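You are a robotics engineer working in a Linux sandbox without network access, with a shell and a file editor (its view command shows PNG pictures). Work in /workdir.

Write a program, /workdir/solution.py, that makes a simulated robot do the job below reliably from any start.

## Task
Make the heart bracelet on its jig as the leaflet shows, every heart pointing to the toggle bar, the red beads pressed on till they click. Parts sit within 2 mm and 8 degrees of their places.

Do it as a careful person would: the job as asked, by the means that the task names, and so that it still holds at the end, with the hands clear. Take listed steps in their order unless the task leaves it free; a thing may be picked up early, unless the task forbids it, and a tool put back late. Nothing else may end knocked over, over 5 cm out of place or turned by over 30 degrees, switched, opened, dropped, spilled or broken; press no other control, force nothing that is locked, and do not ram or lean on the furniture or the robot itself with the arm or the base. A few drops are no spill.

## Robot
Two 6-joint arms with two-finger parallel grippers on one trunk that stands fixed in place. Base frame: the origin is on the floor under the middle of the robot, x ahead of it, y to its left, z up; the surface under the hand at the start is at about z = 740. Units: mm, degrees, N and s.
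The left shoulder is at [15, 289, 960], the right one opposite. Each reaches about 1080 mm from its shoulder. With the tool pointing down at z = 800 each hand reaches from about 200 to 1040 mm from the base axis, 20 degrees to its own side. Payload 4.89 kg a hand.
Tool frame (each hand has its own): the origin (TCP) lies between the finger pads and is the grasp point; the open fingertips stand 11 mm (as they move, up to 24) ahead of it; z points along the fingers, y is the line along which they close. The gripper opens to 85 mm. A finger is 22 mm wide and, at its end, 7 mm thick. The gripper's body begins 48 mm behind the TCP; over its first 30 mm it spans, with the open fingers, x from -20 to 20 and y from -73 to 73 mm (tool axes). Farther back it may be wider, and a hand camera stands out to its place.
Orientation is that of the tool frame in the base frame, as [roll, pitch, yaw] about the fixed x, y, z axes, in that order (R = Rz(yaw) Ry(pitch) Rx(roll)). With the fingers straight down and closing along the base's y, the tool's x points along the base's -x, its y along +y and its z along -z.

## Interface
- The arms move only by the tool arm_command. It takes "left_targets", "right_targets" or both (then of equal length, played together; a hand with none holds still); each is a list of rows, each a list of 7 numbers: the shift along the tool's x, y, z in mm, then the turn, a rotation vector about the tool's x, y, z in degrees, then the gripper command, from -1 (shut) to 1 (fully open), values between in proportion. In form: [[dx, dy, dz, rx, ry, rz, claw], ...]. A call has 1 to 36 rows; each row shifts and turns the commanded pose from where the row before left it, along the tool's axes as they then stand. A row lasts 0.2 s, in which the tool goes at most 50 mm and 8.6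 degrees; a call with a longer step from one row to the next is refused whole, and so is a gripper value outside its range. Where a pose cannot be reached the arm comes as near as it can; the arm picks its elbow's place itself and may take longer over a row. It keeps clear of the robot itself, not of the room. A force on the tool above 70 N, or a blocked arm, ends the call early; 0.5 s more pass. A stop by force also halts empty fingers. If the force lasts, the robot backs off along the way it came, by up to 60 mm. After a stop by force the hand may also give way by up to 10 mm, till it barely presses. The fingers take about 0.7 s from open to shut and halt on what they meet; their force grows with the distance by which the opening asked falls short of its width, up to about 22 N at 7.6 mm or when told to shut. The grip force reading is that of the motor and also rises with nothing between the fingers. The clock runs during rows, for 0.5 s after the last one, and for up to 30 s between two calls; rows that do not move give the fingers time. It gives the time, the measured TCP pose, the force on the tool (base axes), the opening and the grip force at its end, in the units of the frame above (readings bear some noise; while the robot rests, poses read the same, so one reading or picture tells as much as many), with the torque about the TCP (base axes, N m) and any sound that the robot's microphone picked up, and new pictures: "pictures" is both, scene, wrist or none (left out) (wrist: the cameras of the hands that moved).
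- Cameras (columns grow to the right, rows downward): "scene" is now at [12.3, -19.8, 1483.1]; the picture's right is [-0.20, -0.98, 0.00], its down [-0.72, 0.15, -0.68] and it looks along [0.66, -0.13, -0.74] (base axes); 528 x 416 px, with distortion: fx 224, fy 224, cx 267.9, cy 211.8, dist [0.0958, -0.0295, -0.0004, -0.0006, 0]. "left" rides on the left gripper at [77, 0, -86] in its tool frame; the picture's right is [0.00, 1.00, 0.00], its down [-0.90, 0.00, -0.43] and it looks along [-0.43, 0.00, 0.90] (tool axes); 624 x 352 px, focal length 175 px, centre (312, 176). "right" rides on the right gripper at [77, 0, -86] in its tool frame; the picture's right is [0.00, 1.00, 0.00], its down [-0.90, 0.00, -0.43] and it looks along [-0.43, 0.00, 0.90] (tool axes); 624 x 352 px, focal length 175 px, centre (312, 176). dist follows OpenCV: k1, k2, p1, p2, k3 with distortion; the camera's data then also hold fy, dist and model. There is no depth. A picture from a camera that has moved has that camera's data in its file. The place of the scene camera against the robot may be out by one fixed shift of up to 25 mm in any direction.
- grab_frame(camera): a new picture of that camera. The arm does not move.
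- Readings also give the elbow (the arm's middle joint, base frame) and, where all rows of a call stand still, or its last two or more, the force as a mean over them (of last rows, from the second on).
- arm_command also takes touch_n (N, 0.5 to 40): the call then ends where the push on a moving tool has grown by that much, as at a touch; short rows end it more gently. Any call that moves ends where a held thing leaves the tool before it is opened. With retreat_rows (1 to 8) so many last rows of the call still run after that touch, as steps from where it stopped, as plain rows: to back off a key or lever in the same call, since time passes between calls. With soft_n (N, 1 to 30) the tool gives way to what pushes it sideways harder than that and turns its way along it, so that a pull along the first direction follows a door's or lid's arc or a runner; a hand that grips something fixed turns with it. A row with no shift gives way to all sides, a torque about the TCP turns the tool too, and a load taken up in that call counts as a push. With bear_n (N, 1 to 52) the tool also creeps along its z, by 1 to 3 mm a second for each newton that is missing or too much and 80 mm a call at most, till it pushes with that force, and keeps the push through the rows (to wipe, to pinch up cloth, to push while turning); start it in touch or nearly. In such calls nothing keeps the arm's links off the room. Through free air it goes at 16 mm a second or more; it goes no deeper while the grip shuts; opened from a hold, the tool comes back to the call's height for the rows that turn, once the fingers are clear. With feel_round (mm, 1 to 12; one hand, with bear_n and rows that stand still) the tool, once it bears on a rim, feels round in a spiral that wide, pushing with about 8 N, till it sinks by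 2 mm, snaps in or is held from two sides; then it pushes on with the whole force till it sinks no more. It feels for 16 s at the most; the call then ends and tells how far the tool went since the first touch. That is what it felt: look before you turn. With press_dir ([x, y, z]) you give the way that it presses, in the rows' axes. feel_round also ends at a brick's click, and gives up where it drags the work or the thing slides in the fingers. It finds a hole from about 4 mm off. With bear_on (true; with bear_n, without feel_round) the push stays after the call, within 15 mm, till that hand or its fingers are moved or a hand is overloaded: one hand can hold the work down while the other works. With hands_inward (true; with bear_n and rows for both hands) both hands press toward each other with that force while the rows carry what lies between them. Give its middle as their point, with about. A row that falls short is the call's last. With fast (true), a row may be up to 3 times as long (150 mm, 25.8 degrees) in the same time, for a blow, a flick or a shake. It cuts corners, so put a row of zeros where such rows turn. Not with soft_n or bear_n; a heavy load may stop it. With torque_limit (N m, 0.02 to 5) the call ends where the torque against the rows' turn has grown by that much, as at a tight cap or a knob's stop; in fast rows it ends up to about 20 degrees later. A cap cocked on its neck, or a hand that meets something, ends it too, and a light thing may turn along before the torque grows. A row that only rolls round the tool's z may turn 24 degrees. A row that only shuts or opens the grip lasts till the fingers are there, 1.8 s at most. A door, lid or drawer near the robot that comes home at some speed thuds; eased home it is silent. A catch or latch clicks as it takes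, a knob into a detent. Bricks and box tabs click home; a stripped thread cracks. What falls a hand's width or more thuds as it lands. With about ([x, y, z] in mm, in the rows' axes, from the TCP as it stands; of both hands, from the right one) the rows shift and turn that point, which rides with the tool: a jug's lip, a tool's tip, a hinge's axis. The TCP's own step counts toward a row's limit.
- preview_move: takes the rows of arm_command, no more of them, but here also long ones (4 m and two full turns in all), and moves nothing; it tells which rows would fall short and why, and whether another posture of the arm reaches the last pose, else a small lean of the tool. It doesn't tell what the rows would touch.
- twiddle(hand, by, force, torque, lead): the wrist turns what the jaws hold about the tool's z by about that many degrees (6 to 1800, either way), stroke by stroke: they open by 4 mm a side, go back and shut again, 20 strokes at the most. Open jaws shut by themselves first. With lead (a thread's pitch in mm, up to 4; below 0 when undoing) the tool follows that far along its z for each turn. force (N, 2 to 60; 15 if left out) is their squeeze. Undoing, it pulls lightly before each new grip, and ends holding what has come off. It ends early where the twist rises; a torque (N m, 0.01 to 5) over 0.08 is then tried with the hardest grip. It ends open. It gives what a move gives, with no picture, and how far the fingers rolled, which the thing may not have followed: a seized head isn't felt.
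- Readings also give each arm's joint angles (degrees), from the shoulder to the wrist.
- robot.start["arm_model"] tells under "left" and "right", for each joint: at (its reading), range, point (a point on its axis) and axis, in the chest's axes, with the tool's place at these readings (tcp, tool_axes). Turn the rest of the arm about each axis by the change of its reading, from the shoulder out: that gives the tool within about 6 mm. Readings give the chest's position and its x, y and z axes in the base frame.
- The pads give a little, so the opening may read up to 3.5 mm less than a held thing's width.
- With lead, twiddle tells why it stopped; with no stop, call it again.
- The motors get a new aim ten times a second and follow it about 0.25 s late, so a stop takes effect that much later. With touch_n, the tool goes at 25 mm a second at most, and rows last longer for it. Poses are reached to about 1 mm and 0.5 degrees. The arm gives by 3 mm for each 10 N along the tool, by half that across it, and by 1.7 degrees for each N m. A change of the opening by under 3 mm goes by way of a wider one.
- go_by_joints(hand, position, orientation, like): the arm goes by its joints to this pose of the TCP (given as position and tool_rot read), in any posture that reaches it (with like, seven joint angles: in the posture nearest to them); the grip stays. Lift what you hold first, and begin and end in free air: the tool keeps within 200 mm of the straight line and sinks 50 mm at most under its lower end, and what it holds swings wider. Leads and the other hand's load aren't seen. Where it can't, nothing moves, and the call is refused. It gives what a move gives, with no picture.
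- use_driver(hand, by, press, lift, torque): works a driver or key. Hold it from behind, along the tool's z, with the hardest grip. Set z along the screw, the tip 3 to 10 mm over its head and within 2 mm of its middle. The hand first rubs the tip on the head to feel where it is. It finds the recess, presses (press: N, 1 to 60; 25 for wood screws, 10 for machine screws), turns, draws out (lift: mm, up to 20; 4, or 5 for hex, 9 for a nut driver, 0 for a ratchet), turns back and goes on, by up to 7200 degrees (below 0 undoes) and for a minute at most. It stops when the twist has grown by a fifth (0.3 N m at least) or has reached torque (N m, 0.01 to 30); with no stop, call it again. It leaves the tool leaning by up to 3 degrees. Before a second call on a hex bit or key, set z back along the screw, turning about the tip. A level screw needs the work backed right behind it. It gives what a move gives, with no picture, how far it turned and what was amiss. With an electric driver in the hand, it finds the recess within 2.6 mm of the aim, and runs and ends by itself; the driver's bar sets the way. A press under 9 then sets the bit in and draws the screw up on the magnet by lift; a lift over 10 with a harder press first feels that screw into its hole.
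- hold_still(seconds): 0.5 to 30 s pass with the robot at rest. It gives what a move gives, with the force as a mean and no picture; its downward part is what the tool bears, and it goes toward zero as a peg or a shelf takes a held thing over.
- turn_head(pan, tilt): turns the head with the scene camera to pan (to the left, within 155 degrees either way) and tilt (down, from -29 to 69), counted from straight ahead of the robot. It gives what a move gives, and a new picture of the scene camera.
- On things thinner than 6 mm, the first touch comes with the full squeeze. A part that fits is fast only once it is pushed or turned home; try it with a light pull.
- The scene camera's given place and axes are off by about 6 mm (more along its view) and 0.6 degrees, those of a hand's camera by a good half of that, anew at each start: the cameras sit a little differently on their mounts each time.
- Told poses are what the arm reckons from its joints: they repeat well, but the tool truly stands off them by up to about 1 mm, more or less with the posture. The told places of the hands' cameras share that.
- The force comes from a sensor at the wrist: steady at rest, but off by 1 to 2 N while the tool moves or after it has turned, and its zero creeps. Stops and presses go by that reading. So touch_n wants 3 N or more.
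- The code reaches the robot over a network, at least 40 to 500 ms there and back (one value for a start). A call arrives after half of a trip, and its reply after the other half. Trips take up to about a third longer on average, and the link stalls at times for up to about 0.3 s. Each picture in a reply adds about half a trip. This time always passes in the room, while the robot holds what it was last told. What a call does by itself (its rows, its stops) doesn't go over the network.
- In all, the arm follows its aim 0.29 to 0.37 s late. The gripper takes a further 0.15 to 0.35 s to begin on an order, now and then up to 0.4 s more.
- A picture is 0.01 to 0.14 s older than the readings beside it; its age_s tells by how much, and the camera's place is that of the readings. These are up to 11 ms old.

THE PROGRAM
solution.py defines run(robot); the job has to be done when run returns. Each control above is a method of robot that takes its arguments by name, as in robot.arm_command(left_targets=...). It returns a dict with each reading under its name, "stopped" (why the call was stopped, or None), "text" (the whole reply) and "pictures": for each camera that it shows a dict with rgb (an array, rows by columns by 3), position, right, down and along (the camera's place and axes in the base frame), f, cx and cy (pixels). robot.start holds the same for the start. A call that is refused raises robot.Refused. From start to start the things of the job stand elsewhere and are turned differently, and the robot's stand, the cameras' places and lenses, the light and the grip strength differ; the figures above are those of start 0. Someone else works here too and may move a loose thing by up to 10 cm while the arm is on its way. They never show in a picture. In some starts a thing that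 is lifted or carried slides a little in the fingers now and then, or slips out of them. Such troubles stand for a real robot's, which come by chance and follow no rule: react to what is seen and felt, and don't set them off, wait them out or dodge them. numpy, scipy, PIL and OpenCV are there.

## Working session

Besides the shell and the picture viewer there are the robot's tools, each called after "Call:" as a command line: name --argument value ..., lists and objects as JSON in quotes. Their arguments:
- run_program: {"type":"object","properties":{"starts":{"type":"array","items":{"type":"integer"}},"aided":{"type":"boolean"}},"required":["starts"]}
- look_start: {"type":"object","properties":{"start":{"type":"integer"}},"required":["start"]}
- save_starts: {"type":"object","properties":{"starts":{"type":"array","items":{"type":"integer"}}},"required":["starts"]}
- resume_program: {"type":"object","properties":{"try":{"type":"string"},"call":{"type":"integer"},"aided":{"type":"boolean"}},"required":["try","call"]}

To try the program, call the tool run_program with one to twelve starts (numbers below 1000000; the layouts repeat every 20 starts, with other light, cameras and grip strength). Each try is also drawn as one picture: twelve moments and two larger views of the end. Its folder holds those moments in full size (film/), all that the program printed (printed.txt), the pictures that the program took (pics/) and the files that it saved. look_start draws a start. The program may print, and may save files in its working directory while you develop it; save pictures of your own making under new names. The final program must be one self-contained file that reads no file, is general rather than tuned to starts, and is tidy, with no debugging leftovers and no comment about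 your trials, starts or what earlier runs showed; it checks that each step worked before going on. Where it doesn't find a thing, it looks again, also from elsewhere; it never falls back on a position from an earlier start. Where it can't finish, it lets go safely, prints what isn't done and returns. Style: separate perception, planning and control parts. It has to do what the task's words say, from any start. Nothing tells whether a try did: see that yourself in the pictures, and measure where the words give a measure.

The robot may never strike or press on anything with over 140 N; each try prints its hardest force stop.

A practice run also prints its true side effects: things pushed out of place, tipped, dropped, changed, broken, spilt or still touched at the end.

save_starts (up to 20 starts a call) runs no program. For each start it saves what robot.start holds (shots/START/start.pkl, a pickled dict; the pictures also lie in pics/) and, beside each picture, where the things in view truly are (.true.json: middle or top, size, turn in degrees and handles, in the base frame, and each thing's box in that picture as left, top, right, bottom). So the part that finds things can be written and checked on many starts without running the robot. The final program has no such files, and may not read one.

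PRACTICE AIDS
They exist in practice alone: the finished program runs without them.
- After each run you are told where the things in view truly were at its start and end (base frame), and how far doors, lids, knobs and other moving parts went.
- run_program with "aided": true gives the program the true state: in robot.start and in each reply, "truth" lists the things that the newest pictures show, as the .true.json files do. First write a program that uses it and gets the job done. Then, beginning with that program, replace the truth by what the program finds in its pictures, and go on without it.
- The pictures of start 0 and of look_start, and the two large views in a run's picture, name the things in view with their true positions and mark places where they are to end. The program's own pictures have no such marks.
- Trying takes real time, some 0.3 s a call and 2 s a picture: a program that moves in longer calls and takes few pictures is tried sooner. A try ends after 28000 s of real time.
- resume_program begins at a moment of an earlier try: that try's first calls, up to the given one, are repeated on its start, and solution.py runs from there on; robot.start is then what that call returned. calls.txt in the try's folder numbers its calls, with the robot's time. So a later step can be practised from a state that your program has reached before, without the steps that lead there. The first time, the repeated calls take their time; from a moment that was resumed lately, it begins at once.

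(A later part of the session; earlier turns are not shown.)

```bash
cd /workdir; ls; ls dev src; wc -l src/*.py; cat dev/build.sh; cat src/p0_head.py
```

```text
dev
pics
runs
shots
solution.py
src
start0
dev:
a1.py
a2.py
a3.py
a4.py
a5.py
a6.py
a7.py
a8.py
ba1.py
base.py
build.sh
dl.py
ds.py
e1.py
e2.py
e3.py
e4.py
e5.py
e6.py
e7.py
g1.py
lg.py
mont.py
sh.sh
sol.py
t1.py
t10.py
t11.py
t12.py
t2.py
t3.py
t4.py
t5.py
t6.py
t7.py
t8.py
t9.py
tail_log.py
v1.py
x1.py
xp.py

src:
p0_head.py
p1_perception.py
p2_planning.py
p3_control.py
  170 src/p0_head.py
  435 src/p1_perception.py
  247 src/p2_planning.py
  491 src/p3_control.py
 1343 total
#!/bin/bash
# build.sh [tail]  -> solution.py ; also dev/sol.py for offline imports
cd /workdir; cat src/p*.py > dev/sol.py; cp dev/sol.py /tmp/solution_new.py
if [ -n "$1" ]; then for t in "$@"; do [ "$t" != final ] && cat dev/$t >> /tmp/solution_new.py; done; cp /tmp/solution_new.py solution.py; fi
"""Make the heart bracelet on its jig, as the leaflet shows.

The file has four parts: what is known of the kit, perception, planning and control.
Lengths are in mm, angles in degrees, forces in N.
"""
import re
from dataclasses import dataclass, field, replace
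from functools import cache, cached_property, partial
from itertools import product

import cv2
import numpy as np
from scipy.interpolate import CubicSpline
from scipy.ndimage import gaussian_filter1d, map_coordinates
from scipy.optimize import least_squares
from scipy.spatial.transform import Rotation

# ======================================================================================
# Geometry and the kit
# ======================================================================================

UP = np.array([0.0, 0.0, 1.0])
LEVEL = np.array([1.0, 1.0, 0.0])
TABLE_HEIGHT = 740.0


def turn(vector):
    """The rotation matrix of a rotation vector."""
    return Rotation.from_rotvec(np.asarray(vector, float), degrees=True).as_matrix()


def wrap(angle, period=360.0):
    return (angle + period / 2) % period - period / 2


def length(vector):
    return np.linalg.norm(vector, axis=-1)


def unit(vector):
    return vector / length(vector)[..., None]


class Pose:
    """A rigid placement. Calling it takes points from its own frame to the outer one."""

    def __init__(self, position=(0, 0, 0), axes=None, yaw=0.0):
        self.position = np.array(position, float)
        self.axes = turn(UP * yaw) if axes is None else axes

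    def __call__(self, points):
        return np.asarray(points, float) @ self.axes.T + self.position

    def __matmul__(self, other):
        return Pose(self(other.position), self.axes @ other.axes)

    def local(self, points):
        return (np.asarray(points, float) - self.position) @ self.axes

    def inverse(self):
        return Pose(self.local((0, 0, 0)), self.axes.T)

    def shifted(self, shift):
        return Pose(self.position + shift, self.axes)

    @property
    def yaw(self):
        return np.degrees(np.arctan2(self.axes[1, 0], self.axes[0, 0]))

    @property
    def tilt(self):
        return np.degrees(np.arccos(np.clip(self.axes[2, 2], -1, 1)))


def strand(points, radius, z=0.0):
    """Balls (x, y, z, radius) strung along a smooth curve through points of a level plane."""
    points = np.asarray(points, float)
    way = np.r_[0, np.cumsum(length(np.diff(points, axis=0)))]
    xy = CubicSpline(way, points)(np.linspace(0, way[-1], int(way[-1] / 0.9) + 2))
    return np.c_[xy, np.full(len(xy), z), np.full(len(xy), radius)]


def hoop(x, span, radius, z=0.0):
    """Balls on a level circle of radius `span` round (x, 0)."""
    angles = np.linspace(0, 2 * np.pi, 2 * int(np.pi * span / 0.9) + 2, endpoint=False)
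    return np.array([(x + span * np.cos(a), span * np.sin(a), z, radius) for a in angles])


@dataclass(frozen=True, eq=False)
class Shape:
    """A kind of part, as a union of balls."""
    name: str
    balls: np.ndarray
    rest: float                 # height of its origin over the surface that it rests on
    eyelets: tuple = ()         # x of each eyelet; parts without any are round about their z

    @property
    def is_link(self):
        return bool(self.eyelets)

    @property
    def extent(self):
        return (length(self.balls[:, :3]) + self.balls[:, 3]).max()


WIRE = 1.1
HALF_HEART = np.array([(-12.6, 0.2), (-8.7, 4.5), (-4.7, 8.3), (-0.3, 11.5), (3.3, 13.0), (6.5, 13.4),
                       (9.8, 12.6), (12.3, 10.2), (13.3, 7.0), (12.5, 3.8), (10.3, 1.7), (7.3, 1.2),
                       (4.3, 1.3), (2.0, 2.6), (1.1, 5.0), (2.1, 7.5), (4.6, 8.5), (6.7, 7.7), (7.2, 5.7)])
HEART = Shape("heart", np.vstack([strand(HALF_HEART, WIRE), strand(HALF_HEART * (1, -1), WIRE),
                                  hoop(16, 3.6, WIRE), hoop(-16, 3.6, WIRE)]), WIRE, (16.0, -16.0))
RING = Shape("toggle ring", np.vstack([hoop(-4.1, 7.9, WIRE), hoop(9, 3.6, WIRE)]), WIRE, (9.0,))
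BAR = Shape("toggle bar", np.vstack([hoop(7, 3.6, WIRE), strand([(3.4, 0), (-9, 0)], 1.3),
                                     strand([(-9.5, -10.9), (-9.5, 10.9)], WIRE),
                                     strand([(-11.1, -10.9), (-11.1, 10.9)], WIRE)]), WIRE, (7.0,))
STUD = Shape("stud", np.vstack([hoop(0, 4, 1), hoop(0, 2.3, 1),
                                [(0, 0, z, 2) for z in np.arange(1.0, 9.1)], [(0, 0, 10.8, 1.2)]]), 1.0)
BEAD = Shape("bead", hoop(0, 1, 5), 5.0)

# The jig's frame has its origin on top of the rail between the middle pockets;
# its y runs along the rail to the end where the toggle ring goes.
POCKETS = (80.0, 48.0, 16.0, -16.0, -48.0, -80.0)
POCKET_DEPTH, POCKET_RADIUS = 2.0, 5.0
PLATE_HALF = np.array([35.0, 115.0])
TABLE_Z, BOARD_Z, HOLDER_Z, PLATE_Z = -39.0, -30.0, -18.0, -16.0
BOARD_MIDDLE, BOARD_HALF = np.array([10.0, 0.0]), np.array([150.0, 390.0])
BLOCKS = np.array(                               # middle x, y, half size x, y, top
    [(*BOARD_MIDDLE, *BOARD_HALF, BOARD_Z), (0, 0, *PLATE_HALF, PLATE_Z), (0, 0, 8, 103, 0),
     (0, 95, 7, 8, 2), (0, -95, 7, 8, 2), (280, 0, 97, 210, 230),               # end steps, leaflet
     (-55, -250, 8, 105, HOLDER_Z), (25, -250, 8, 105, HOLDER_Z),               # rails of studs and beads
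     (-55, 135, 15, 5, HOLDER_Z), (-55, 315, 14, 5, HOLDER_Z)]                  # stands of the links
    + [(x, y, 22, 5.5, HOLDER_Z) for x, y in ((25, 165), (25, 225), (25, 285), (-55, 195), (-55, 255))])


def ground(points, margin=0.0):
    """The height of the bare kit under points of the jig's frame; `margin` widens every block."""
    points = np.asarray(points, float)[..., None, :2]
    inside = (np.abs(points - BLOCKS[:, :2]) <= BLOCKS[:, 2:4] + margin).all(-1)
    return np.where(inside, BLOCKS[:, 4], TABLE_Z).max(-1)


@dataclass(eq=False)
class Part:
    shape: Shape
    colour: str
    pose: Pose
    score: float = 1.0

    @property
    def name(self):
        return f"{self.colour} {self.shape.name}"

    @property
    def balls(self):
        return np.c_[self.pose(self.shape.balls[:, :3]), self.shape.balls[:, 3]]

    def placed(self, pose):
        return replace(self, pose=pose)


# The leaflet's steps, with each part's place in the jig's frame. A heart's point is at its -x.
LEAFLET = (
    [Part(STUD, "gold", Pose((0, y, STUD.rest - POCKET_DEPTH))) for y in POCKETS]
    + [Part(HEART, colour, Pose((0, y, WIRE), yaw=90)) for colour, y in (("gold", 64), ("silver", 0), ("gold", -64))]
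    + [Part(HEART, "copper", Pose((0, y, 3 * WIRE), yaw=90)) for y in (32, -32)]
    + [Part(RING, "gold", Pose((0, POCKETS[0] + RING.eyelets[0], 3 * WIRE), yaw=-90)),
       Part(BAR, "gold", Pose((0, POCKETS[-1] - BAR.eyelets[0], 3 * WIRE), yaw=90))]
    + [Part(BEAD, "red", Pose((0, y, 4 * WIRE + BEAD.rest))) for y in POCKETS])
```

```bash
cd /workdir; cat src/p1_perception.py
```

```text
# ======================================================================================
# Perception
# ======================================================================================

# Colours as (log red/green, log blue/green), grey being (0, 0).
BOARD_TINT = np.array([-0.13, 0.20])
METAL_TINTS = {"silver": (0.0, -0.03), "gold": (0.17, -0.44), "copper": (0.38, -0.26)}
CLEAR_ROWS = 182            # the gripper never shows above this row of a hand camera's picture
POCKET_SEEN_AT = -1.6       # the height at which a pocket's light floor seems to lie
SHINE = 0.5                 # metal shows by its lit upper side, so it seems this much higher than it is


def told_pose(picture):
    axes = np.stack([picture[name] for name in ("right", "down", "along")], 1)
    return Pose(picture["position"], Rotation.from_matrix(axes).as_matrix())


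class View:
    """A picture with its camera's pose and the colour maps that the finders work on."""

    def __init__(self, picture, pose):
        self.picture, self.pose = picture, pose
        self.focal = np.array([picture["f"], picture.get("fy", picture["f"])], float)
        self.centre = np.array([picture["cx"], picture["cy"]]) - 0.5
        self.radial = picture.get("dist", (0, 0))[:2]
        self.rgb = picture["rgb"]

    def project(self, points):
        seen = self.pose.local(points)
        flat = seen[..., :2] / np.maximum(seen[..., 2:], 1.0)
        square = np.minimum((flat ** 2).sum(-1, keepdims=True), 3.0)
        return self.centre + self.focal * flat * (1 + self.radial[0] * square + self.radial[1] * square ** 2)

    def rays(self, pixels):
        flat = (pixels - self.centre) / self.focal
        return unit(np.c_[flat, np.ones(len(flat))] @ self.pose.axes.T)

    def shows(self, points, rows=CLEAR_ROWS):
        pixels = self.project(points)
        return ((pixels > 1) & (pixels < (self.rgb.shape[1] - 2, rows))).all(-1)

    def sample(self, image, points):
        pixels = self.project(points)
        return map_coordinates(image, [pixels[..., 1], pixels[..., 0]], order=3, mode="nearest")

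    def from_above(self, image, frame, half, step):
        """The image laid out on the xy plane of `frame` (rows along x), and the points that it shows."""
        x, y = (np.arange(-round(h / step), round(h / step) + 1) * step for h in half)
        points = frame(np.stack([*np.meshgrid(x, y, indexing="ij"), np.zeros((len(x), len(y)))], -1))
        pixels = self.project(points).astype(np.float32)
        return cv2.remap(image, pixels[..., 0], pixels[..., 1], cv2.INTER_LINEAR), points

    @cached_property
    def logs(self):
        return np.log(self.rgb.astype(np.float32) + 8)

    @cached_property
    def cast(self):
        """The colour cast of the picture, judged by the blue of the board."""
        tints = cv2.blur(self.logs[..., ::2] - self.logs[..., 1:2], (7, 7))[:CLEAR_ROWS:3, ::3].reshape(-1, 2)
        low, high = np.percentile(tints[:, 1], (72, 92))
        return np.median(tints[(tints[:, 1] >= low) & (tints[:, 1] <= high)], axis=0) - BOARD_TINT

    @cached_property
    def tint(self):
        return (self.logs[..., ::2] - self.logs[..., 1:2] - self.cast).astype(np.float32)

    @cached_property
    def blue(self):
        return np.clip((self.tint[..., 1] - self.tint[..., 0]) / 0.3, 0, 1)

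    @cached_property
    def red(self):
        return np.clip((self.tint[..., 0] - 0.3) / 0.6, 0, 1) * np.clip(self.tint[..., 1] / 0.15 + 2, 0, 1)

    @cached_property
    def warm(self):
        """Gold and copper."""
        return np.clip((self.tint[..., 0] - self.tint[..., 1] - 0.08) / 0.6, 0, 1) * (1 - self.red)

    @cached_property
    def wire(self):
        """Thin and bright, or warm."""
        disc = cv2.getStructuringElement(cv2.MORPH_ELLIPSE, (9, 9))
        ridge = cv2.morphologyEx(self.logs[..., 0], cv2.MORPH_TOPHAT, disc)
        return np.clip(np.clip(ridge - 0.1, 0, 1) + 0.6 * self.warm, 0, 1) * (1 - self.red)

    @cached_property
    def gold(self):
        """Warm, or so bright that the colour is washed out."""
        return np.maximum(self.warm, np.clip((self.rgb[..., 0].astype(np.float32) - 225) / 25, 0, 1) * (1 - self.red))

    def map_of(self, shape):
        return self.wire if shape.is_link else self.gold if shape is STUD else self.red


def match_turned(image, draw, angles):
    """For each place in the image the best match of a centred pattern, and the angle of that match."""
    best, turned = np.full(image.shape, -1.0), np.zeros(image.shape)
    for angle in angles:
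        pattern = draw(angle).astype(np.float32)
        pad = len(pattern) // 2
        match = cv2.matchTemplate(np.pad(image, pad), pattern, cv2.TM_CCOEFF_NORMED)
        turned[match > best] = angle
        best = np.maximum(best, match)
    return best, turned


def square_grid(reach, step, angle):
    """A square grid round the origin, in the axes of a thing that is turned by `angle`."""
    line = np.arange(-round(reach / step), round(reach / step) + 1) * step
    return np.stack(np.meshgrid(line, line, indexing="ij"), -1) @ turn(UP * angle)[:2, :2]


def find_rectangle(image, points, half, rim, step, angles):
    """The rectangle that stands out most from a rim round it: its pose and the contrast, up to 1."""
    best = (None, 0.0)
    for angle in angles:
        beyond = (np.abs(square_grid(length(half) + 1.5 * rim, step, angle)) - half).max(-1)
        inner, outer = beyond <= 0, (beyond > 0) & (beyond <= rim)
        kernel = (inner / inner.sum() - outer / outer.sum()).astype(np.float32)
        contrast = cv2.filter2D(image, -1, kernel, borderType=cv2.BORDER_CONSTANT)
        if contrast.max() > best[1]:
            best = Pose(points[np.unravel_index(contrast.argmax(), contrast.shape)], yaw=angle), contrast.max()
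    return best


def find_board(view):
    """The jig's rough pose from the blue board in the head camera's picture, or None."""
    blue = cv2.blur(view.logs[..., 2] - view.logs[..., 1], (3, 3))
    blue = np.clip((blue - np.median(blue) - 0.1) / 0.1, 0, 1)
    table = Pose((650, 0, TABLE_HEIGHT + BOARD_Z - TABLE_Z))
    image, points = view.from_above(blue, table, (550, 1000), 10)
    board, contrast = find_rectangle(image, points, BOARD_HALF, 50, 10, range(-90, 90, 5))
    return board @ Pose((*-BOARD_MIDDLE, -BOARD_Z)) if contrast > 0.3 else None


def find_plate(view, near):
    """The jig's pose from its metal plate on the blue board, seen from well above, or None."""
    image, points = view.from_above(view.blue, near @ Pose(UP * PLATE_Z), (200, 300), 2)
    image = np.where(view.shows(points), 0.5 - image, 0).astype(np.float32)
    plate, contrast = find_rectangle(image, points, PLATE_HALF, 14, 2, near.yaw + np.arange(-40, 41, 2))
    return fit_plate(view, plate @ Pose(-UP * PLATE_Z), search=12) if contrast > 0.55 else None


def fit_plate(view, jig, search=4.0):
    """The jig's pose from those upper edges of its plate that face away from the camera, or None."""
    eye = jig.local(view.pose.position)
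    spots, outward = [], []
    for axis, sign in product((0, 1), (-1, 1)):
        if sign * eye[axis] < PLATE_HALF[axis]:
            for along in np.arange(-PLATE_HALF[1 - axis] + 5, PLATE_HALF[1 - axis] - 4, 2.0):
                spots.append((*np.roll((sign * PLATE_HALF[axis], along), axis), PLATE_Z))
                outward.append(sign * np.eye(3)[axis])
    spots, outward = np.array(spots), np.array(outward)
    design = np.c_[outward[:, :2], np.cross(spots, outward)[:, 2] * np.radians(1)]
    metal = view.logs[..., 0] - 0.5 * view.blue
    for reach in (search, 2.5):
        steps = np.arange(-reach, reach, 0.1)
        profiles = view.sample(metal, jig(spots[:, None] + outward[:, None] * steps[:, None]))
        fall = -gaussian_filter1d(profiles, 6, axis=1, order=1, mode="nearest") * 10
        usable = (fall.max(1) > 0.12) & view.shows(jig(spots), len(view.rgb) - 2)
        if usable.sum() < 30:
            return None
        rows, offsets = design[usable], steps[fall.argmax(1)][usable]
        change = np.zeros(3)
        for scale in (3.0, 1.0, 0.3):
            change = least_squares(lambda c: np.r_[rows @ c - offsets, 0.05 * c], change, loss="cauchy", f_scale=scale).x
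        jig = jig @ Pose((*change[:2], 0), yaw=change[2])
    agreeing = np.abs(rows @ change - offsets) < 0.5
    return jig if agreeing.sum() >= 30 else None


def find_pocket(view, guess, search):
    """The pixel at the middle of the empty pocket near a point, or None."""
    grey = view.rgb.astype(np.float32).mean(2)
    image, points = view.from_above(grey, Pose(guess), (search + 7, search + 7), 0.25)
    pattern = (length(square_grid(7, 0.25, 0)) < POCKET_RADIUS).astype(np.float32)
    match = cv2.matchTemplate(image, pattern, cv2.TM_CCOEFF_NORMED)
    if match.max() < 0.75:
        return None
    middle = points[tuple(np.array(np.unravel_index(match.argmax(), match.shape)) + len(pattern) // 2)]
    angles = np.linspace(0, 2 * np.pi, 32, endpoint=False)
    spokes = np.c_[np.cos(angles), np.sin(angles), 0 * angles]
    radii = np.arange(POCKET_RADIUS - 2, POCKET_RADIUS + 2, 0.1)
    ellipse = np.c_[spokes[:, :2], np.ones(32), np.cos(2 * angles), np.sin(2 * angles)]
    for _ in range(2):
        star = middle + spokes[:, None] * radii[:, None]
        if not view.shows(star, len(grey) - 2).all():
            return None
        fall = -gaussian_filter1d(view.sample(grey, star), 2.5, axis=1, order=1, mode="nearest")
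        weight = np.clip(fall - 0.5 * fall.max(1, keepdims=True), 0, None)
        rim = (weight * radii).sum(1) / (weight.sum(1) + 1e-9)
        terms = np.linalg.lstsq(ellipse, rim, rcond=None)[0]
        middle = middle + (*terms[:2], 0)
    return view.project(middle) if np.std(ellipse @ terms - rim) < 0.2 else None


def calibrate(views, rough):
    """A hand camera's error, as a pose, and the jig's pose from pictures of the empty pockets, or None.

    The height of `rough` is taken as given.
    """
    pockets = np.array([(0, y, POCKET_SEEN_AT) for y in POCKETS])
    spread = np.array([4, 4, 4, 0.35, 0.35, 0.35, 30, 30, 0.1, 10])

    def unpack(state):
        error = Pose(state[:3], turn(state[3:6]))
        jig = rough @ Pose((*state[6:8], 0), turn((state[8], 0, state[9])))
        return error, jig, [View(view.picture, view.pose @ error) for view in views]

    def misses(state):
        _, jig, corrected = unpack(state)
        seen = [view.project(jig(pockets)) for view in corrected]
        return np.array([seen[shot][pocket] - pixel for (shot, pocket), pixel in found.items()])

    state, found = np.zeros(10), {}
    for shot in range(len(views)):
        _, jig, corrected = unpack(state)
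        for pocket, guess in enumerate(jig(pockets)):
            pixel = find_pocket(corrected[shot], guess, search=13)
            if pixel is not None:
                found[shot, pocket] = pixel
        if found:
            state = least_squares(lambda s: np.r_[misses(s).ravel() / 0.15, s / spread], state, loss="soft_l1").x
    if len(found) < 3 * len(views) or np.median(length(misses(state))) > 0.4:
        return None
    return unpack(state)[:2]


def lit(part):
    """The balls of a part where they seem to be."""
    return part.balls + (0, 0, 0 if part.shape is BEAD else SHINE, 0)


def silhouette(view, balls, margin):
    """The pixels in and round a shape's outline.

    For each: its ray, how far that passes from the shape, the nearest ball and the way from the ray to it.
    """
    middles = view.project(balls[:, :3])
    pad = 1.5 * (balls[:, 3].max() + margin) * view.focal[0] / view.pose.local(balls[0, :3])[2]
    low = np.maximum(middles.min(0) - pad, 0).astype(int)
    high = np.minimum(middles.max(0) + pad, view.rgb.shape[1::-1]).astype(int)
    pixels = np.stack(np.meshgrid(np.arange(low[0], high[0]), np.arange(low[1], high[1])), -1).reshape(-1, 2)
    rays, centres = view.rays(pixels), balls[:, :3] - view.pose.position
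    along = rays @ centres.T
    gaps = np.sqrt(np.maximum((centres ** 2).sum(1) - along ** 2, 1e-9)) - balls[:, 3]
    near = gaps.min(1, initial=np.inf) < margin
    pixels, rays, along, gaps = pixels[near], rays[near], along[near], gaps[near]
    nearest, each = gaps.argmin(1), np.arange(len(gaps))
    across = centres[nearest] - rays * along[each, nearest][:, None]
    return pixels, rays, gaps[each, nearest], balls[nearest, :3], across / (length(across)[:, None] + 1e-9)


FLAT = (10, 10, 0, 0, 0, 30)            # how freely a fit may shift along and turn about x, y, z
UPRIGHT = (10, 10, 10, 0, 0, 30)
FREE = (10, 10, 10, 15, 15, 30)


def fit_part(views, part, freedom, blurs=(1.2, 0.6, 0.0, 0.0), hidden=None):
    """Move a part till its outline lies best on the pictures. Its score tells how well, up to 1.

    `hidden(view, pixels, rays)` marks pixels in which something else may be in the way.
    """
    pose, freedom, score = part.pose, np.array(freedom, float), 0.0
    for blur in blurs:
        images = [view.map_of(part.shape) for view in views]
        images = [cv2.GaussianBlur(image, (0, 0), blur) for image in images] if blur else images
        for _ in range(3):
            slopes, errors, matches = [], [], []
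            for view, image in zip(views, images):
                soft = 0.6 * np.hypot(0.8, blur) * length(pose.position - view.pose.position) / view.focal[0]
                pixels, rays, gaps, balls, ways = silhouette(view, lit(part.placed(pose)), 1.6 + 2 * soft)
                shown = ~hidden(view, pixels, rays) if hidden else pixels[:, 1] < CLEAR_ROWS
                if shown.sum() < 30:
                    continue
                pixels, gaps, balls, ways = pixels[shown], gaps[shown], balls[shown], ways[shown]
                cover, seen = 1 / (1 + np.exp(gaps / soft)), image[pixels[:, 1], pixels[:, 0]]
                gain, floor = np.polyfit(cover, seen, 1)
                matches.append((gain * cover.std() / (seen.std() + 0.02), len(seen)))
                if gain < 0.05:
                    continue
                error = (seen - floor) / gain - cover
                trust = 1 / np.sqrt(1 + (error / 0.35) ** 2)
                motion = np.c_[ways, np.cross(balls - pose.position, ways) * np.radians(1)]
                slopes.append((-cover * (1 - cover) / soft * trust)[:, None] * motion * freedom)
                errors.append(error * trust)
            if not slopes:
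                return replace(part, score=0.0)
            slopes, errors = np.vstack(slopes), np.concatenate(errors)
            step = freedom * np.linalg.solve(slopes.T @ slopes + 2 * np.eye(6), slopes.T @ errors)
            pose = Pose(pose.position + step[:3], turn(step[3:]) @ pose.axes)
            score = np.average([match for match, _ in matches], weights=[count for _, count in matches])
    return replace(part, pose=pose, score=score)


def colour_of(view, part):
    """The colour of a part, freed from that of the ground which the blur mixes in."""
    if not part.shape.is_link:
        return "red" if part.shape is BEAD else "gold"
    pixels, _, gaps, _, _ = silhouette(view, lit(part), 2.5)
    rgb = view.rgb[pixels[:, 1], pixels[:, 0]].astype(float)
    wire = gaps < -0.2
    if wire.sum() < 10:
        return ""
    wire &= rgb[:, 0] >= np.median(rgb[wire, 0])
    own, around = np.median(rgb[wire], axis=0), np.median(rgb[gaps > 1.2], axis=0)
    logs = np.log(np.maximum(own + 0.25 * (own - around), 0) + 8)
    tint = logs[::2] - logs[1] - view.cast
    return min(METAL_TINTS, key=lambda name: length(METAL_TINTS[name] - tint))


def on_ground(view, point, shape):
    """Where a part that is seen in line with a point would rest on the kit."""
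    eye = view.pose.position
    for level in (0.0, PLATE_Z, HOLDER_Z, BOARD_Z, TABLE_Z):
        spot = eye + (point - eye) * (level + shape.rest - eye[2]) / (point[2] - eye[2])
        if ground(spot) >= level:
            return spot


@cache
def pattern_of(shape, angle):
    grid = square_grid(shape.extent + 3, 1.0, angle)
    gaps = (length(grid[..., None, :] - shape.balls[:, :2]) - shape.balls[:, 3]).min(-1)
    return 1 / (1 + np.exp(gaps / 0.7))


def hunches(view, shape, middle, half):
    """Poses at which a picture looks somewhat like a shape, in a level window round a point."""
    image, points = view.from_above(view.map_of(shape), Pose(middle), half, 1.0)
    beyond = (np.abs(points[..., :2] - BOARD_MIDDLE) - BOARD_HALF).max(-1)
    image = image * view.shows(points) * (beyond < (40 if shape is BEAD else 5))
    grain = 0.08 * (np.indices(image.shape).sum(0) % 2)                 # keeps blank ground from matching
    angles = range(0, 360, 8) if shape.is_link else [0]
    match, angle = match_turned((image + grain).astype(np.float32), partial(pattern_of, shape), angles)
    peaks = map(tuple, np.argwhere((match > 0.4) & (match == cv2.dilate(match, np.ones((9, 9))))))
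    peaks = sorted(peaks, key=lambda peak: -match[peak])[:10 if shape.is_link else 25]
    return [Pose(on_ground(view, points[peak], shape), yaw=angle[peak]) for peak in peaks]


def explains(view, part, other):
    """Whether a part covers most of another in the picture, so that the other is but a piece of it."""
    if other.shape is BEAD and part.shape is not BEAD:
        return False
    if part.shape.is_link and other.shape.is_link and length(part.pose.position - other.pose.position) < 11:
        return True
    own, others = view.project(part.balls[:, :3]), view.project(other.balls[:, :3])
    return np.mean(length(others[:, None] - own).min(1) < (3.5 if other.shape.is_link else 6.0)) > 0.65


def spot_parts(view, middle, half, seated):
    """The loose parts that one picture shows in a window round a point of the board."""
    levels = [HOLDER_Z - 3] + [0.0] * bool((np.abs(middle[:2]) < np.add(half, PLATE_HALF)).all())
    found = []
    for shapes in ((HEART,), (BAR, RING), (BEAD,), (STUD,)):
        guesses = [Part(shape, "", pose) for shape, level in product(shapes, levels)
                   for pose in hunches(view, shape, (*middle[:2], level), half)]
        fits = [fit_part([view], guess, FLAT, blurs=(1.2, 0.5)) for guess in guesses
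                if not any(explains(view, other, guess) for other in seated + found)]
        for part in sorted(fits, key=lambda fit: -fit.score):
            if part.score > (0.5 if part.shape is HEART else 0.57) and not any(explains(view, other, part) for other in seated + found):
                found.append(replace(part, colour=colour_of(view, part)))
    return found


def examine(views, guess):
    """A part's pose in space from pictures taken side by side; set level if it rests on a level."""
    def refit(pose, freedom, **options):
        return fit_part(views, guess.placed(pose), freedom, **options)

    start = refit(guess.pose, UPRIGHT, blurs=(2.0, 1.2))
    free = refit(start.pose, FREE)
    if free.score < (0.7 if guess.shape.is_link else 0.85):
        tip = 25 if guess.shape.is_link else 100
        leans = [turn(turn(UP * yaw)[:, 0] * tip) for yaw in range(0, 360, 45)]
        tries = [refit(Pose(start.pose.position, lean @ start.pose.axes), FREE, blurs=(1.2, 0.6)) for lean in leans]
        other = refit(max(tries, key=lambda fit: fit.score).pose, FREE, blurs=(0.6, 0.0))
        free = other if other.score > free.score + 0.02 else free
    if free.pose.tilt > (6 if guess.shape.is_link else 11) and guess.shape is not BEAD:
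        return free
    level = refit(Pose(free.pose.position, yaw=free.pose.yaw), UPRIGHT, blurs=(0.0,))
    x, y, z = level.pose.position
    floors = [ground((x, y)), ground((x, y), margin=guess.shape.extent / 2)]
    if guess.shape is STUD and floors[0] in (0, HOLDER_Z):
        floors.append(floors[0] - POCKET_DEPTH)
    elif guess.shape is not STUD and floors[0] >= 0:
        floors += [0, 2 * WIRE, 4 * WIRE]
    rest = min(np.add(floors, guess.shape.rest), key=lambda height: abs(height - z))
    if abs(rest - z) < 2.2:
        level = refit(Pose((x, y, rest), level.pose.axes), FLAT, blurs=(0.0,))
    return level


def fit_held(view, part, tool, opening):
    """The pose of a level part between the fingers, at the height at which it is believed to be."""
    def behind_fingers(view, pixels, rays):
        reach = (part.pose.position[2] - view.pose.position[2]) / rays[:, 2:]
        return np.abs(tool.local(view.pose.position + rays * reach)[:, 1]) > opening / 2 - 0.3

    return fit_part([view], part, FLAT, hidden=behind_fingers)


def jig_error(view, seated):
    """Where the jig is in its own supposed frame, from its empty pockets and the seated parts, or None."""
    pairs = []
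    for part in uncovered(seated):
        if view.shows(part.pose.position):
            fit = fit_part([view], part, FLAT)
            pairs += [(part.pose.position, fit.pose.position)] * bool(fit.score > 0.55)
    for y in POCKETS[sum(part.shape is STUD for part in seated):]:
        pocket = np.array([0, y, POCKET_SEEN_AT])
        pixel = find_pocket(view, pocket, search=4)
        if pixel is not None:
            ray = view.rays(pixel[None])[0]
            pairs.append((pocket, view.pose.position + ray * (pocket[2] - view.pose.position[2]) / ray[2]))
    if len(pairs) < 3:
        return None
    supposed, seen = np.array(pairs).transpose(1, 0, 2)

    def misses(state):
        return (Pose((*state[:2], 0), yaw=state[2])(supposed) - seen)[:, :2].ravel()

    state = least_squares(misses, np.zeros(3), loss="cauchy", f_scale=0.4).x
    return Pose((*state[:2], 0), yaw=state[2]) if np.median(np.abs(misses(state))) < 0.5 else None


def uncovered(seated):
    """The seated parts without the studs that have something on them."""
    covers = [part.pose((x, 0, 0)) for part in seated for x in part.shape.eyelets]
    return [part for part in seated if part.shape is not STUD
            or all(length((cover - part.pose.position)[:2]) > 5 for cover in covers)]
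```

```bash
cd /workdir; cat src/p2_planning.py
```

```text
# ======================================================================================
# Planning (in the jig's frame)
# ======================================================================================

PAD_HALF, FINGER_THICKNESS, FULL_OPENING = 11.0, 7.5, 85.0
TRAVEL_Z = 21.0                 # the fingertips travel at this height, over everything on the board
EYE_Z = 136.0                   # the camera's height for a close look
SURVEY_Z = 175.0                # and for a search
SURVEY_HALF = (85.0, 135.0)     # the window that one picture of a search covers
NEAR_LANE, FAR_LANE = -95.0, 78.0   # strips of bare board along which parts are carried
POST_TOP = 11.0


def tool_axes(yaw, lean=0.0):
    """Fingers down and closing along y at yaw 0; a lean above 0 points them away from the camera's side."""
    return turn(UP * yaw) @ turn((0, -lean, 0)) @ np.diag([-1.0, 1.0, -1.0])


def yaw_and_lean(tool):
    closing, along = tool.axes[:, 1], tool.axes[:, 2]
    yaw = np.degrees(np.arctan2(-closing[0], closing[1]))
    return np.array([yaw, np.degrees(np.arctan2(along @ turn(UP * yaw)[:, 0], -along[2]))])


def tip_ahead(opening):
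    """How far the fingertips stand ahead of the TCP."""
    return np.sqrt(57.5 ** 2 - (opening / 2 - 5.5) ** 2) - 33.5


def raised(tool, tips_z=TRAVEL_Z):
    """The tool moved straight up or down till its lowest fingertip corner is at a height."""
    lowest = tool([(x, 0, tip_ahead(11)) for x in (-PAD_HALF, PAD_HALF)])[:, 2].min()
    return tool.shifted(UP * (tips_z - lowest))


class Reach:
    """Tells from the arm's model which tool poses (base frame) it reaches with its elbow still bent."""

    def __init__(self, start, side):
        model = start["arm_model"][side]
        points, axes = np.array(model["point"]), np.array(model["axis"])

        def off_axis(point, joint):
            return length(np.cross(point - points[joint], axes[joint]))

        self.shoulder = np.array(start["chest position"]) + points[0] @ np.array(start["chest axes"])
        self.span = off_axis(points[3], 1) + off_axis(points[4], 3) - 16
        self.wrist = off_axis(points[6], 4) ** 2 - off_axis(points[6], 5) ** 2
        self.wrist = np.sqrt(max(self.wrist, 0))
        self.hand = off_axis(np.array(model["tcp"]), 5)

    def spare(self, tool):
        """How much farther the arm could stretch; below 0 if the pose is out of its reach."""
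        out = tool((0, 0, -self.hand)) - self.shoulder
        if abs(yaw_and_lean(tool)[0] - np.degrees(np.arctan2(out[1], out[0]))) > 160:
            return -1.0
        link = unit(np.cross(tool.axes[:, 2], np.cross(UP, out)))
        return self.span - length(out - self.wrist * link)


def grid_of(*lines):
    return np.array(list(product(*lines)), float)


def hand_points(width, opening):
    """Points (tool frame) on the hand while its fingers go from one opening to the other."""
    tip, back = tip_ahead(width), opening / 2 + FINGER_THICKNESS
    sweep = np.linspace(width / 2, back, 7)
    half = np.vstack([grid_of(np.linspace(-PAD_HALF, PAD_HALF, 12), sweep, [tip]),
                      grid_of([-PAD_HALF, PAD_HALF], sweep, tip - np.array([5, 10, 20, 35])),
                      grid_of([-13, 0, 13], back + np.array([4, 8, 12]), [tip - 17, tip - 35]),
                      grid_of([-20, 20], range(0, 74, 18), [-48, -78]),
                      grid_of([-50, 50], [0, 25, 45], [-110, -160, -210]),
                      grid_of([60, 100], [0, 25], [-70])])
    return np.vstack([half, half * (1, -1, 1)])


def clearance(tool, width, opening, others):
    """How high the hand stands over the kit and the other parts, at its closest."""
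    points = tool(hand_points(width, opening))
    gap = (points[:, 2] - ground(points, margin=0.7)).min()
    for part in others:
        if length(points - part.pose.position).min() < part.shape.extent + 15:
            balls = part.balls
            over = length(points[:, None, :2] - balls[:, :2]) < balls[:, 3] + 1.2
            gap = np.where(over, points[:, 2:] - balls[:, 2] - balls[:, 3] - 0.5, np.inf).min(initial=gap)
    return gap


@dataclass
class Grip:
    tool: Pose
    width: float                # of the part between the pads
    opening: float              # of the fingers on their way in and out
    bite: float                 # how far the fingertips reach past the part
    skew: float                 # how far the two contacts are from lying opposite, as a slope
    on_floor: bool              # whether the fingertips must come down on the ground first


def is_upright(part):
    return part.pose.tilt < 1


def grip_on(part, yaw, lean, offset, gap, others):
    """The grip with the part `offset` off the pads' middle and `gap` spare on each side, or None."""
    balls, bite = part.balls, 2.2
    if part.shape is STUD:
        standing = part.pose.tilt < 50
        balls, bite = (balls[np.isin(STUD.balls[:, 2], (7, 8, 9))], 3.7) if standing else (balls, 3.0)
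    axes = tool_axes(yaw, lean)
    local = balls[:, :3] @ axes
    sides = [sign * local[:, 1] + balls[:, 3] for sign in (1, -1)]
    contacts = np.array([local[side > side.max() - 0.15].mean(0) for side in sides])
    width = sides[0].max() + sides[1].max()
    skew = abs(contacts[0, 0] - contacts[1, 0]) / width
    if np.abs(contacts[:, 0] - contacts[:, 0].mean() + offset).max() > PAD_HALF - 2.5:
        return None
    middle = (contacts[:, 0].mean() - offset, (sides[0].max() - sides[1].max()) / 2,
              contacts[:, 2].max() + bite - tip_ahead(width))
    tool = Pose(axes @ middle, axes)
    room = clearance(tool, width, width + 2 * gap, others)
    lift = max(0.0, -room)
    bite -= lift * np.cos(np.radians(lean))
    return Grip(tool.shifted(UP * lift), width, width + 2 * gap, bite, skew, room < 0.8) if bite > 0.75 else None


def tool_at_goal(part, goal, tool):
    """Where the tool must be for the part that it holds to be at its goal."""
    if part.shape.is_link:
        return goal.pose @ part.pose.inverse() @ tool
    return tool.shifted(goal.pose.position - part.pose.position)


def by_nearness(arms, point):
    return sorted(arms, key=lambda arm: length(arm.jig(point) - arm.reach.shoulder))


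def plan_direct(part, goal, arms, others):
    """An arm and a grip with which the part can go straight to its goal, or None."""
    if not is_upright(part) or ground(part.pose.position, margin=part.shape.extent / 2) >= 0:
        return None
    if part.shape.is_link:
        yaws = sorted([wrap(part.pose.yaw), wrap(part.pose.yaw + 180)], key=abs)
    else:
        yaws = sorted(range(-90, 91, 15), key=abs)
    offsets = {STUD: (6, 0, -6, 8, -8), BEAD: (3, 0, -3, 7, -7)}.get(part.shape, (0, 4, -4, 7, -7))
    for lean, gap, arm in product((0, 8, -8, 15, -15), (4.5, 2.5), by_nearness(arms, part.pose.position)):
        for yaw, offset in product(yaws, offsets):
            if not arm.reaches(Pose(part.pose.position + UP * 22, tool_axes(yaw, lean)), margin=-15):
                continue
            grip = grip_on(part, yaw, lean, offset, gap, others)
            if grip and grip.skew < 0.1:
                at_goal = tool_at_goal(part, goal, grip.tool)
                if (all(arm.reaches(pose) for tool in (grip.tool, at_goal) for pose in (tool, raised(tool)))
                        and clearance(at_goal, grip.width, grip.opening, others) > 0.3):
                    return arm, grip
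    return None


def plan_any_grip(part, arms, others):
    """An arm and the surest grip with which the part can be lifted at all, or None."""
    for lean, arm in product((0, 12, 24, -12), by_nearness(arms, part.pose.position)):
        best = (np.inf, None)
        for yaw, gap, offset in product(range(-120, 121, 5), (4.5, 2.0), (0, 4, -4, 8, -8)):
            grip = grip_on(part, yaw, lean, offset, gap, others)
            if grip and grip.skew < 0.3 and arm.reaches(grip.tool) and arm.reaches(raised(grip.tool)):
                doubt = 10 * grip.skew - min(grip.bite, 2) + abs(offset) / 12 - gap / 8 + abs(yaw) / 400
                best = min(best, (doubt, grip), key=lambda option: option[0])
        if best[1]:
            return arm, best[1]
    return None


def plan_put_down(arm, tool, part, others):
    """The tool pose that sets a held part down on a clear place of the board, in front of the jig."""
    balls = part.balls
    foot = np.r_[part.pose.position[:2], (balls[:, 2] - balls[:, 3]).min()]

    def merit(spot):
        room = [length((other.pose.position - spot)[:2]) - other.shape.extent for other in others]
        return arm.reaches(raised(tool.shifted(spot - foot))), min([55] + room)

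    return tool.shifted(max(grid_of([NEAR_LANE], (0, 45, -45, 90, -90), [BOARD_Z]), key=merit) - foot)


def carry_route(arm, part, start, end):
    """Tool poses at travel height from over a part to beside its goal, along a strip of bare board."""
    for lane in (FAR_LANE, NEAR_LANE):
        route = [raised(start)] + [raised(Pose((lane, *tool.position[1:]), tool.axes)) for tool in (start, end)]
        if lane == NEAR_LANE or part.shape.is_link and start.position[0] > 10 and all(map(arm.reaches, route)):
            return route


def viewpoint(arm, point, eye_z, aside=0.0):
    """A tool pose from which the arm's camera has a clear view of a point, or None."""
    for lean in (0, 10, 20, 30):
        back = (eye_z - point[2]) * np.tan(np.radians(7 + lean))
        axes = tool_axes(0, lean)
        tool = Pose((point[0] - back, point[1] + aside, eye_z) - axes @ arm.mount.position, axes)
        if arm.reaches(tool) and clearance(tool, 0, FULL_OPENING, []) > 10:
            return tool
    return None


def calibration_poses(arm):
    """Tool poses that show the pockets from three sides, drawn in where the arm is too short."""
    inward = unit(arm.jig.local(arm.reach.shoulder) * LEVEL)
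    for yaw, ahead in ((0, 60), (0, 0), (90, 0), (90, 50), (-90, 50), (-90, 0)):
        tool = Pose(turn(UP * yaw) @ (ahead, 0, 43), tool_axes(yaw))
        yield from [pose for pose in (tool.shifted(inward * way) for way in range(0, 90, 10))
                    if arm.reaches(pose, margin=5)][:1]


def search_points(near):
    """The middles of windows that together cover the board, the nearest to a point first."""
    points = grid_of((-15, -80, 85), (0, -250, 250, -125, 125, -330, 330), [HOLDER_Z])
    return [np.r_[near[:2], HOLDER_Z]] + sorted(points, key=lambda point: length((point - near)[:2] * (1.5, 1)))


def will_do(part, goal):
    """Whether a part is of the kind that a step needs. Only hearts come in several colours."""
    return part.shape is goal.shape and (part.colour == goal.colour or goal.shape is not HEART)


def pins(part):
    """The points at which a part meets the line of a stud."""
    return part.pose([(x, 0, 0) for x in part.shape.eyelets or (0,)])


def drift(part, before):
    """How far the holes of a part are, seen from above, from where they were."""
    return length((pins(part) - pins(before)) * LEVEL).max()


def is_buried(goal, seated):
    """Whether a seated part has another on top of it."""
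    return any(length((pins(other)[:, None] - pins(goal)) * LEVEL).min() < 5
               for other in seated if other.pose.position[2] > goal.pose.position[2] + 1)


def sits_at(part, goal):
    """Whether a part is at its goal, with room to spare within the job's tolerance."""
    shift = part.pose.position - goal.pose.position
    askew = abs(wrap(part.pose.yaw - goal.pose.yaw)) if part.shape.is_link else 0
    return is_upright(part) and length(shift[:2]) < 1.6 and abs(shift[2]) < 1.5 and askew < 6.5
```

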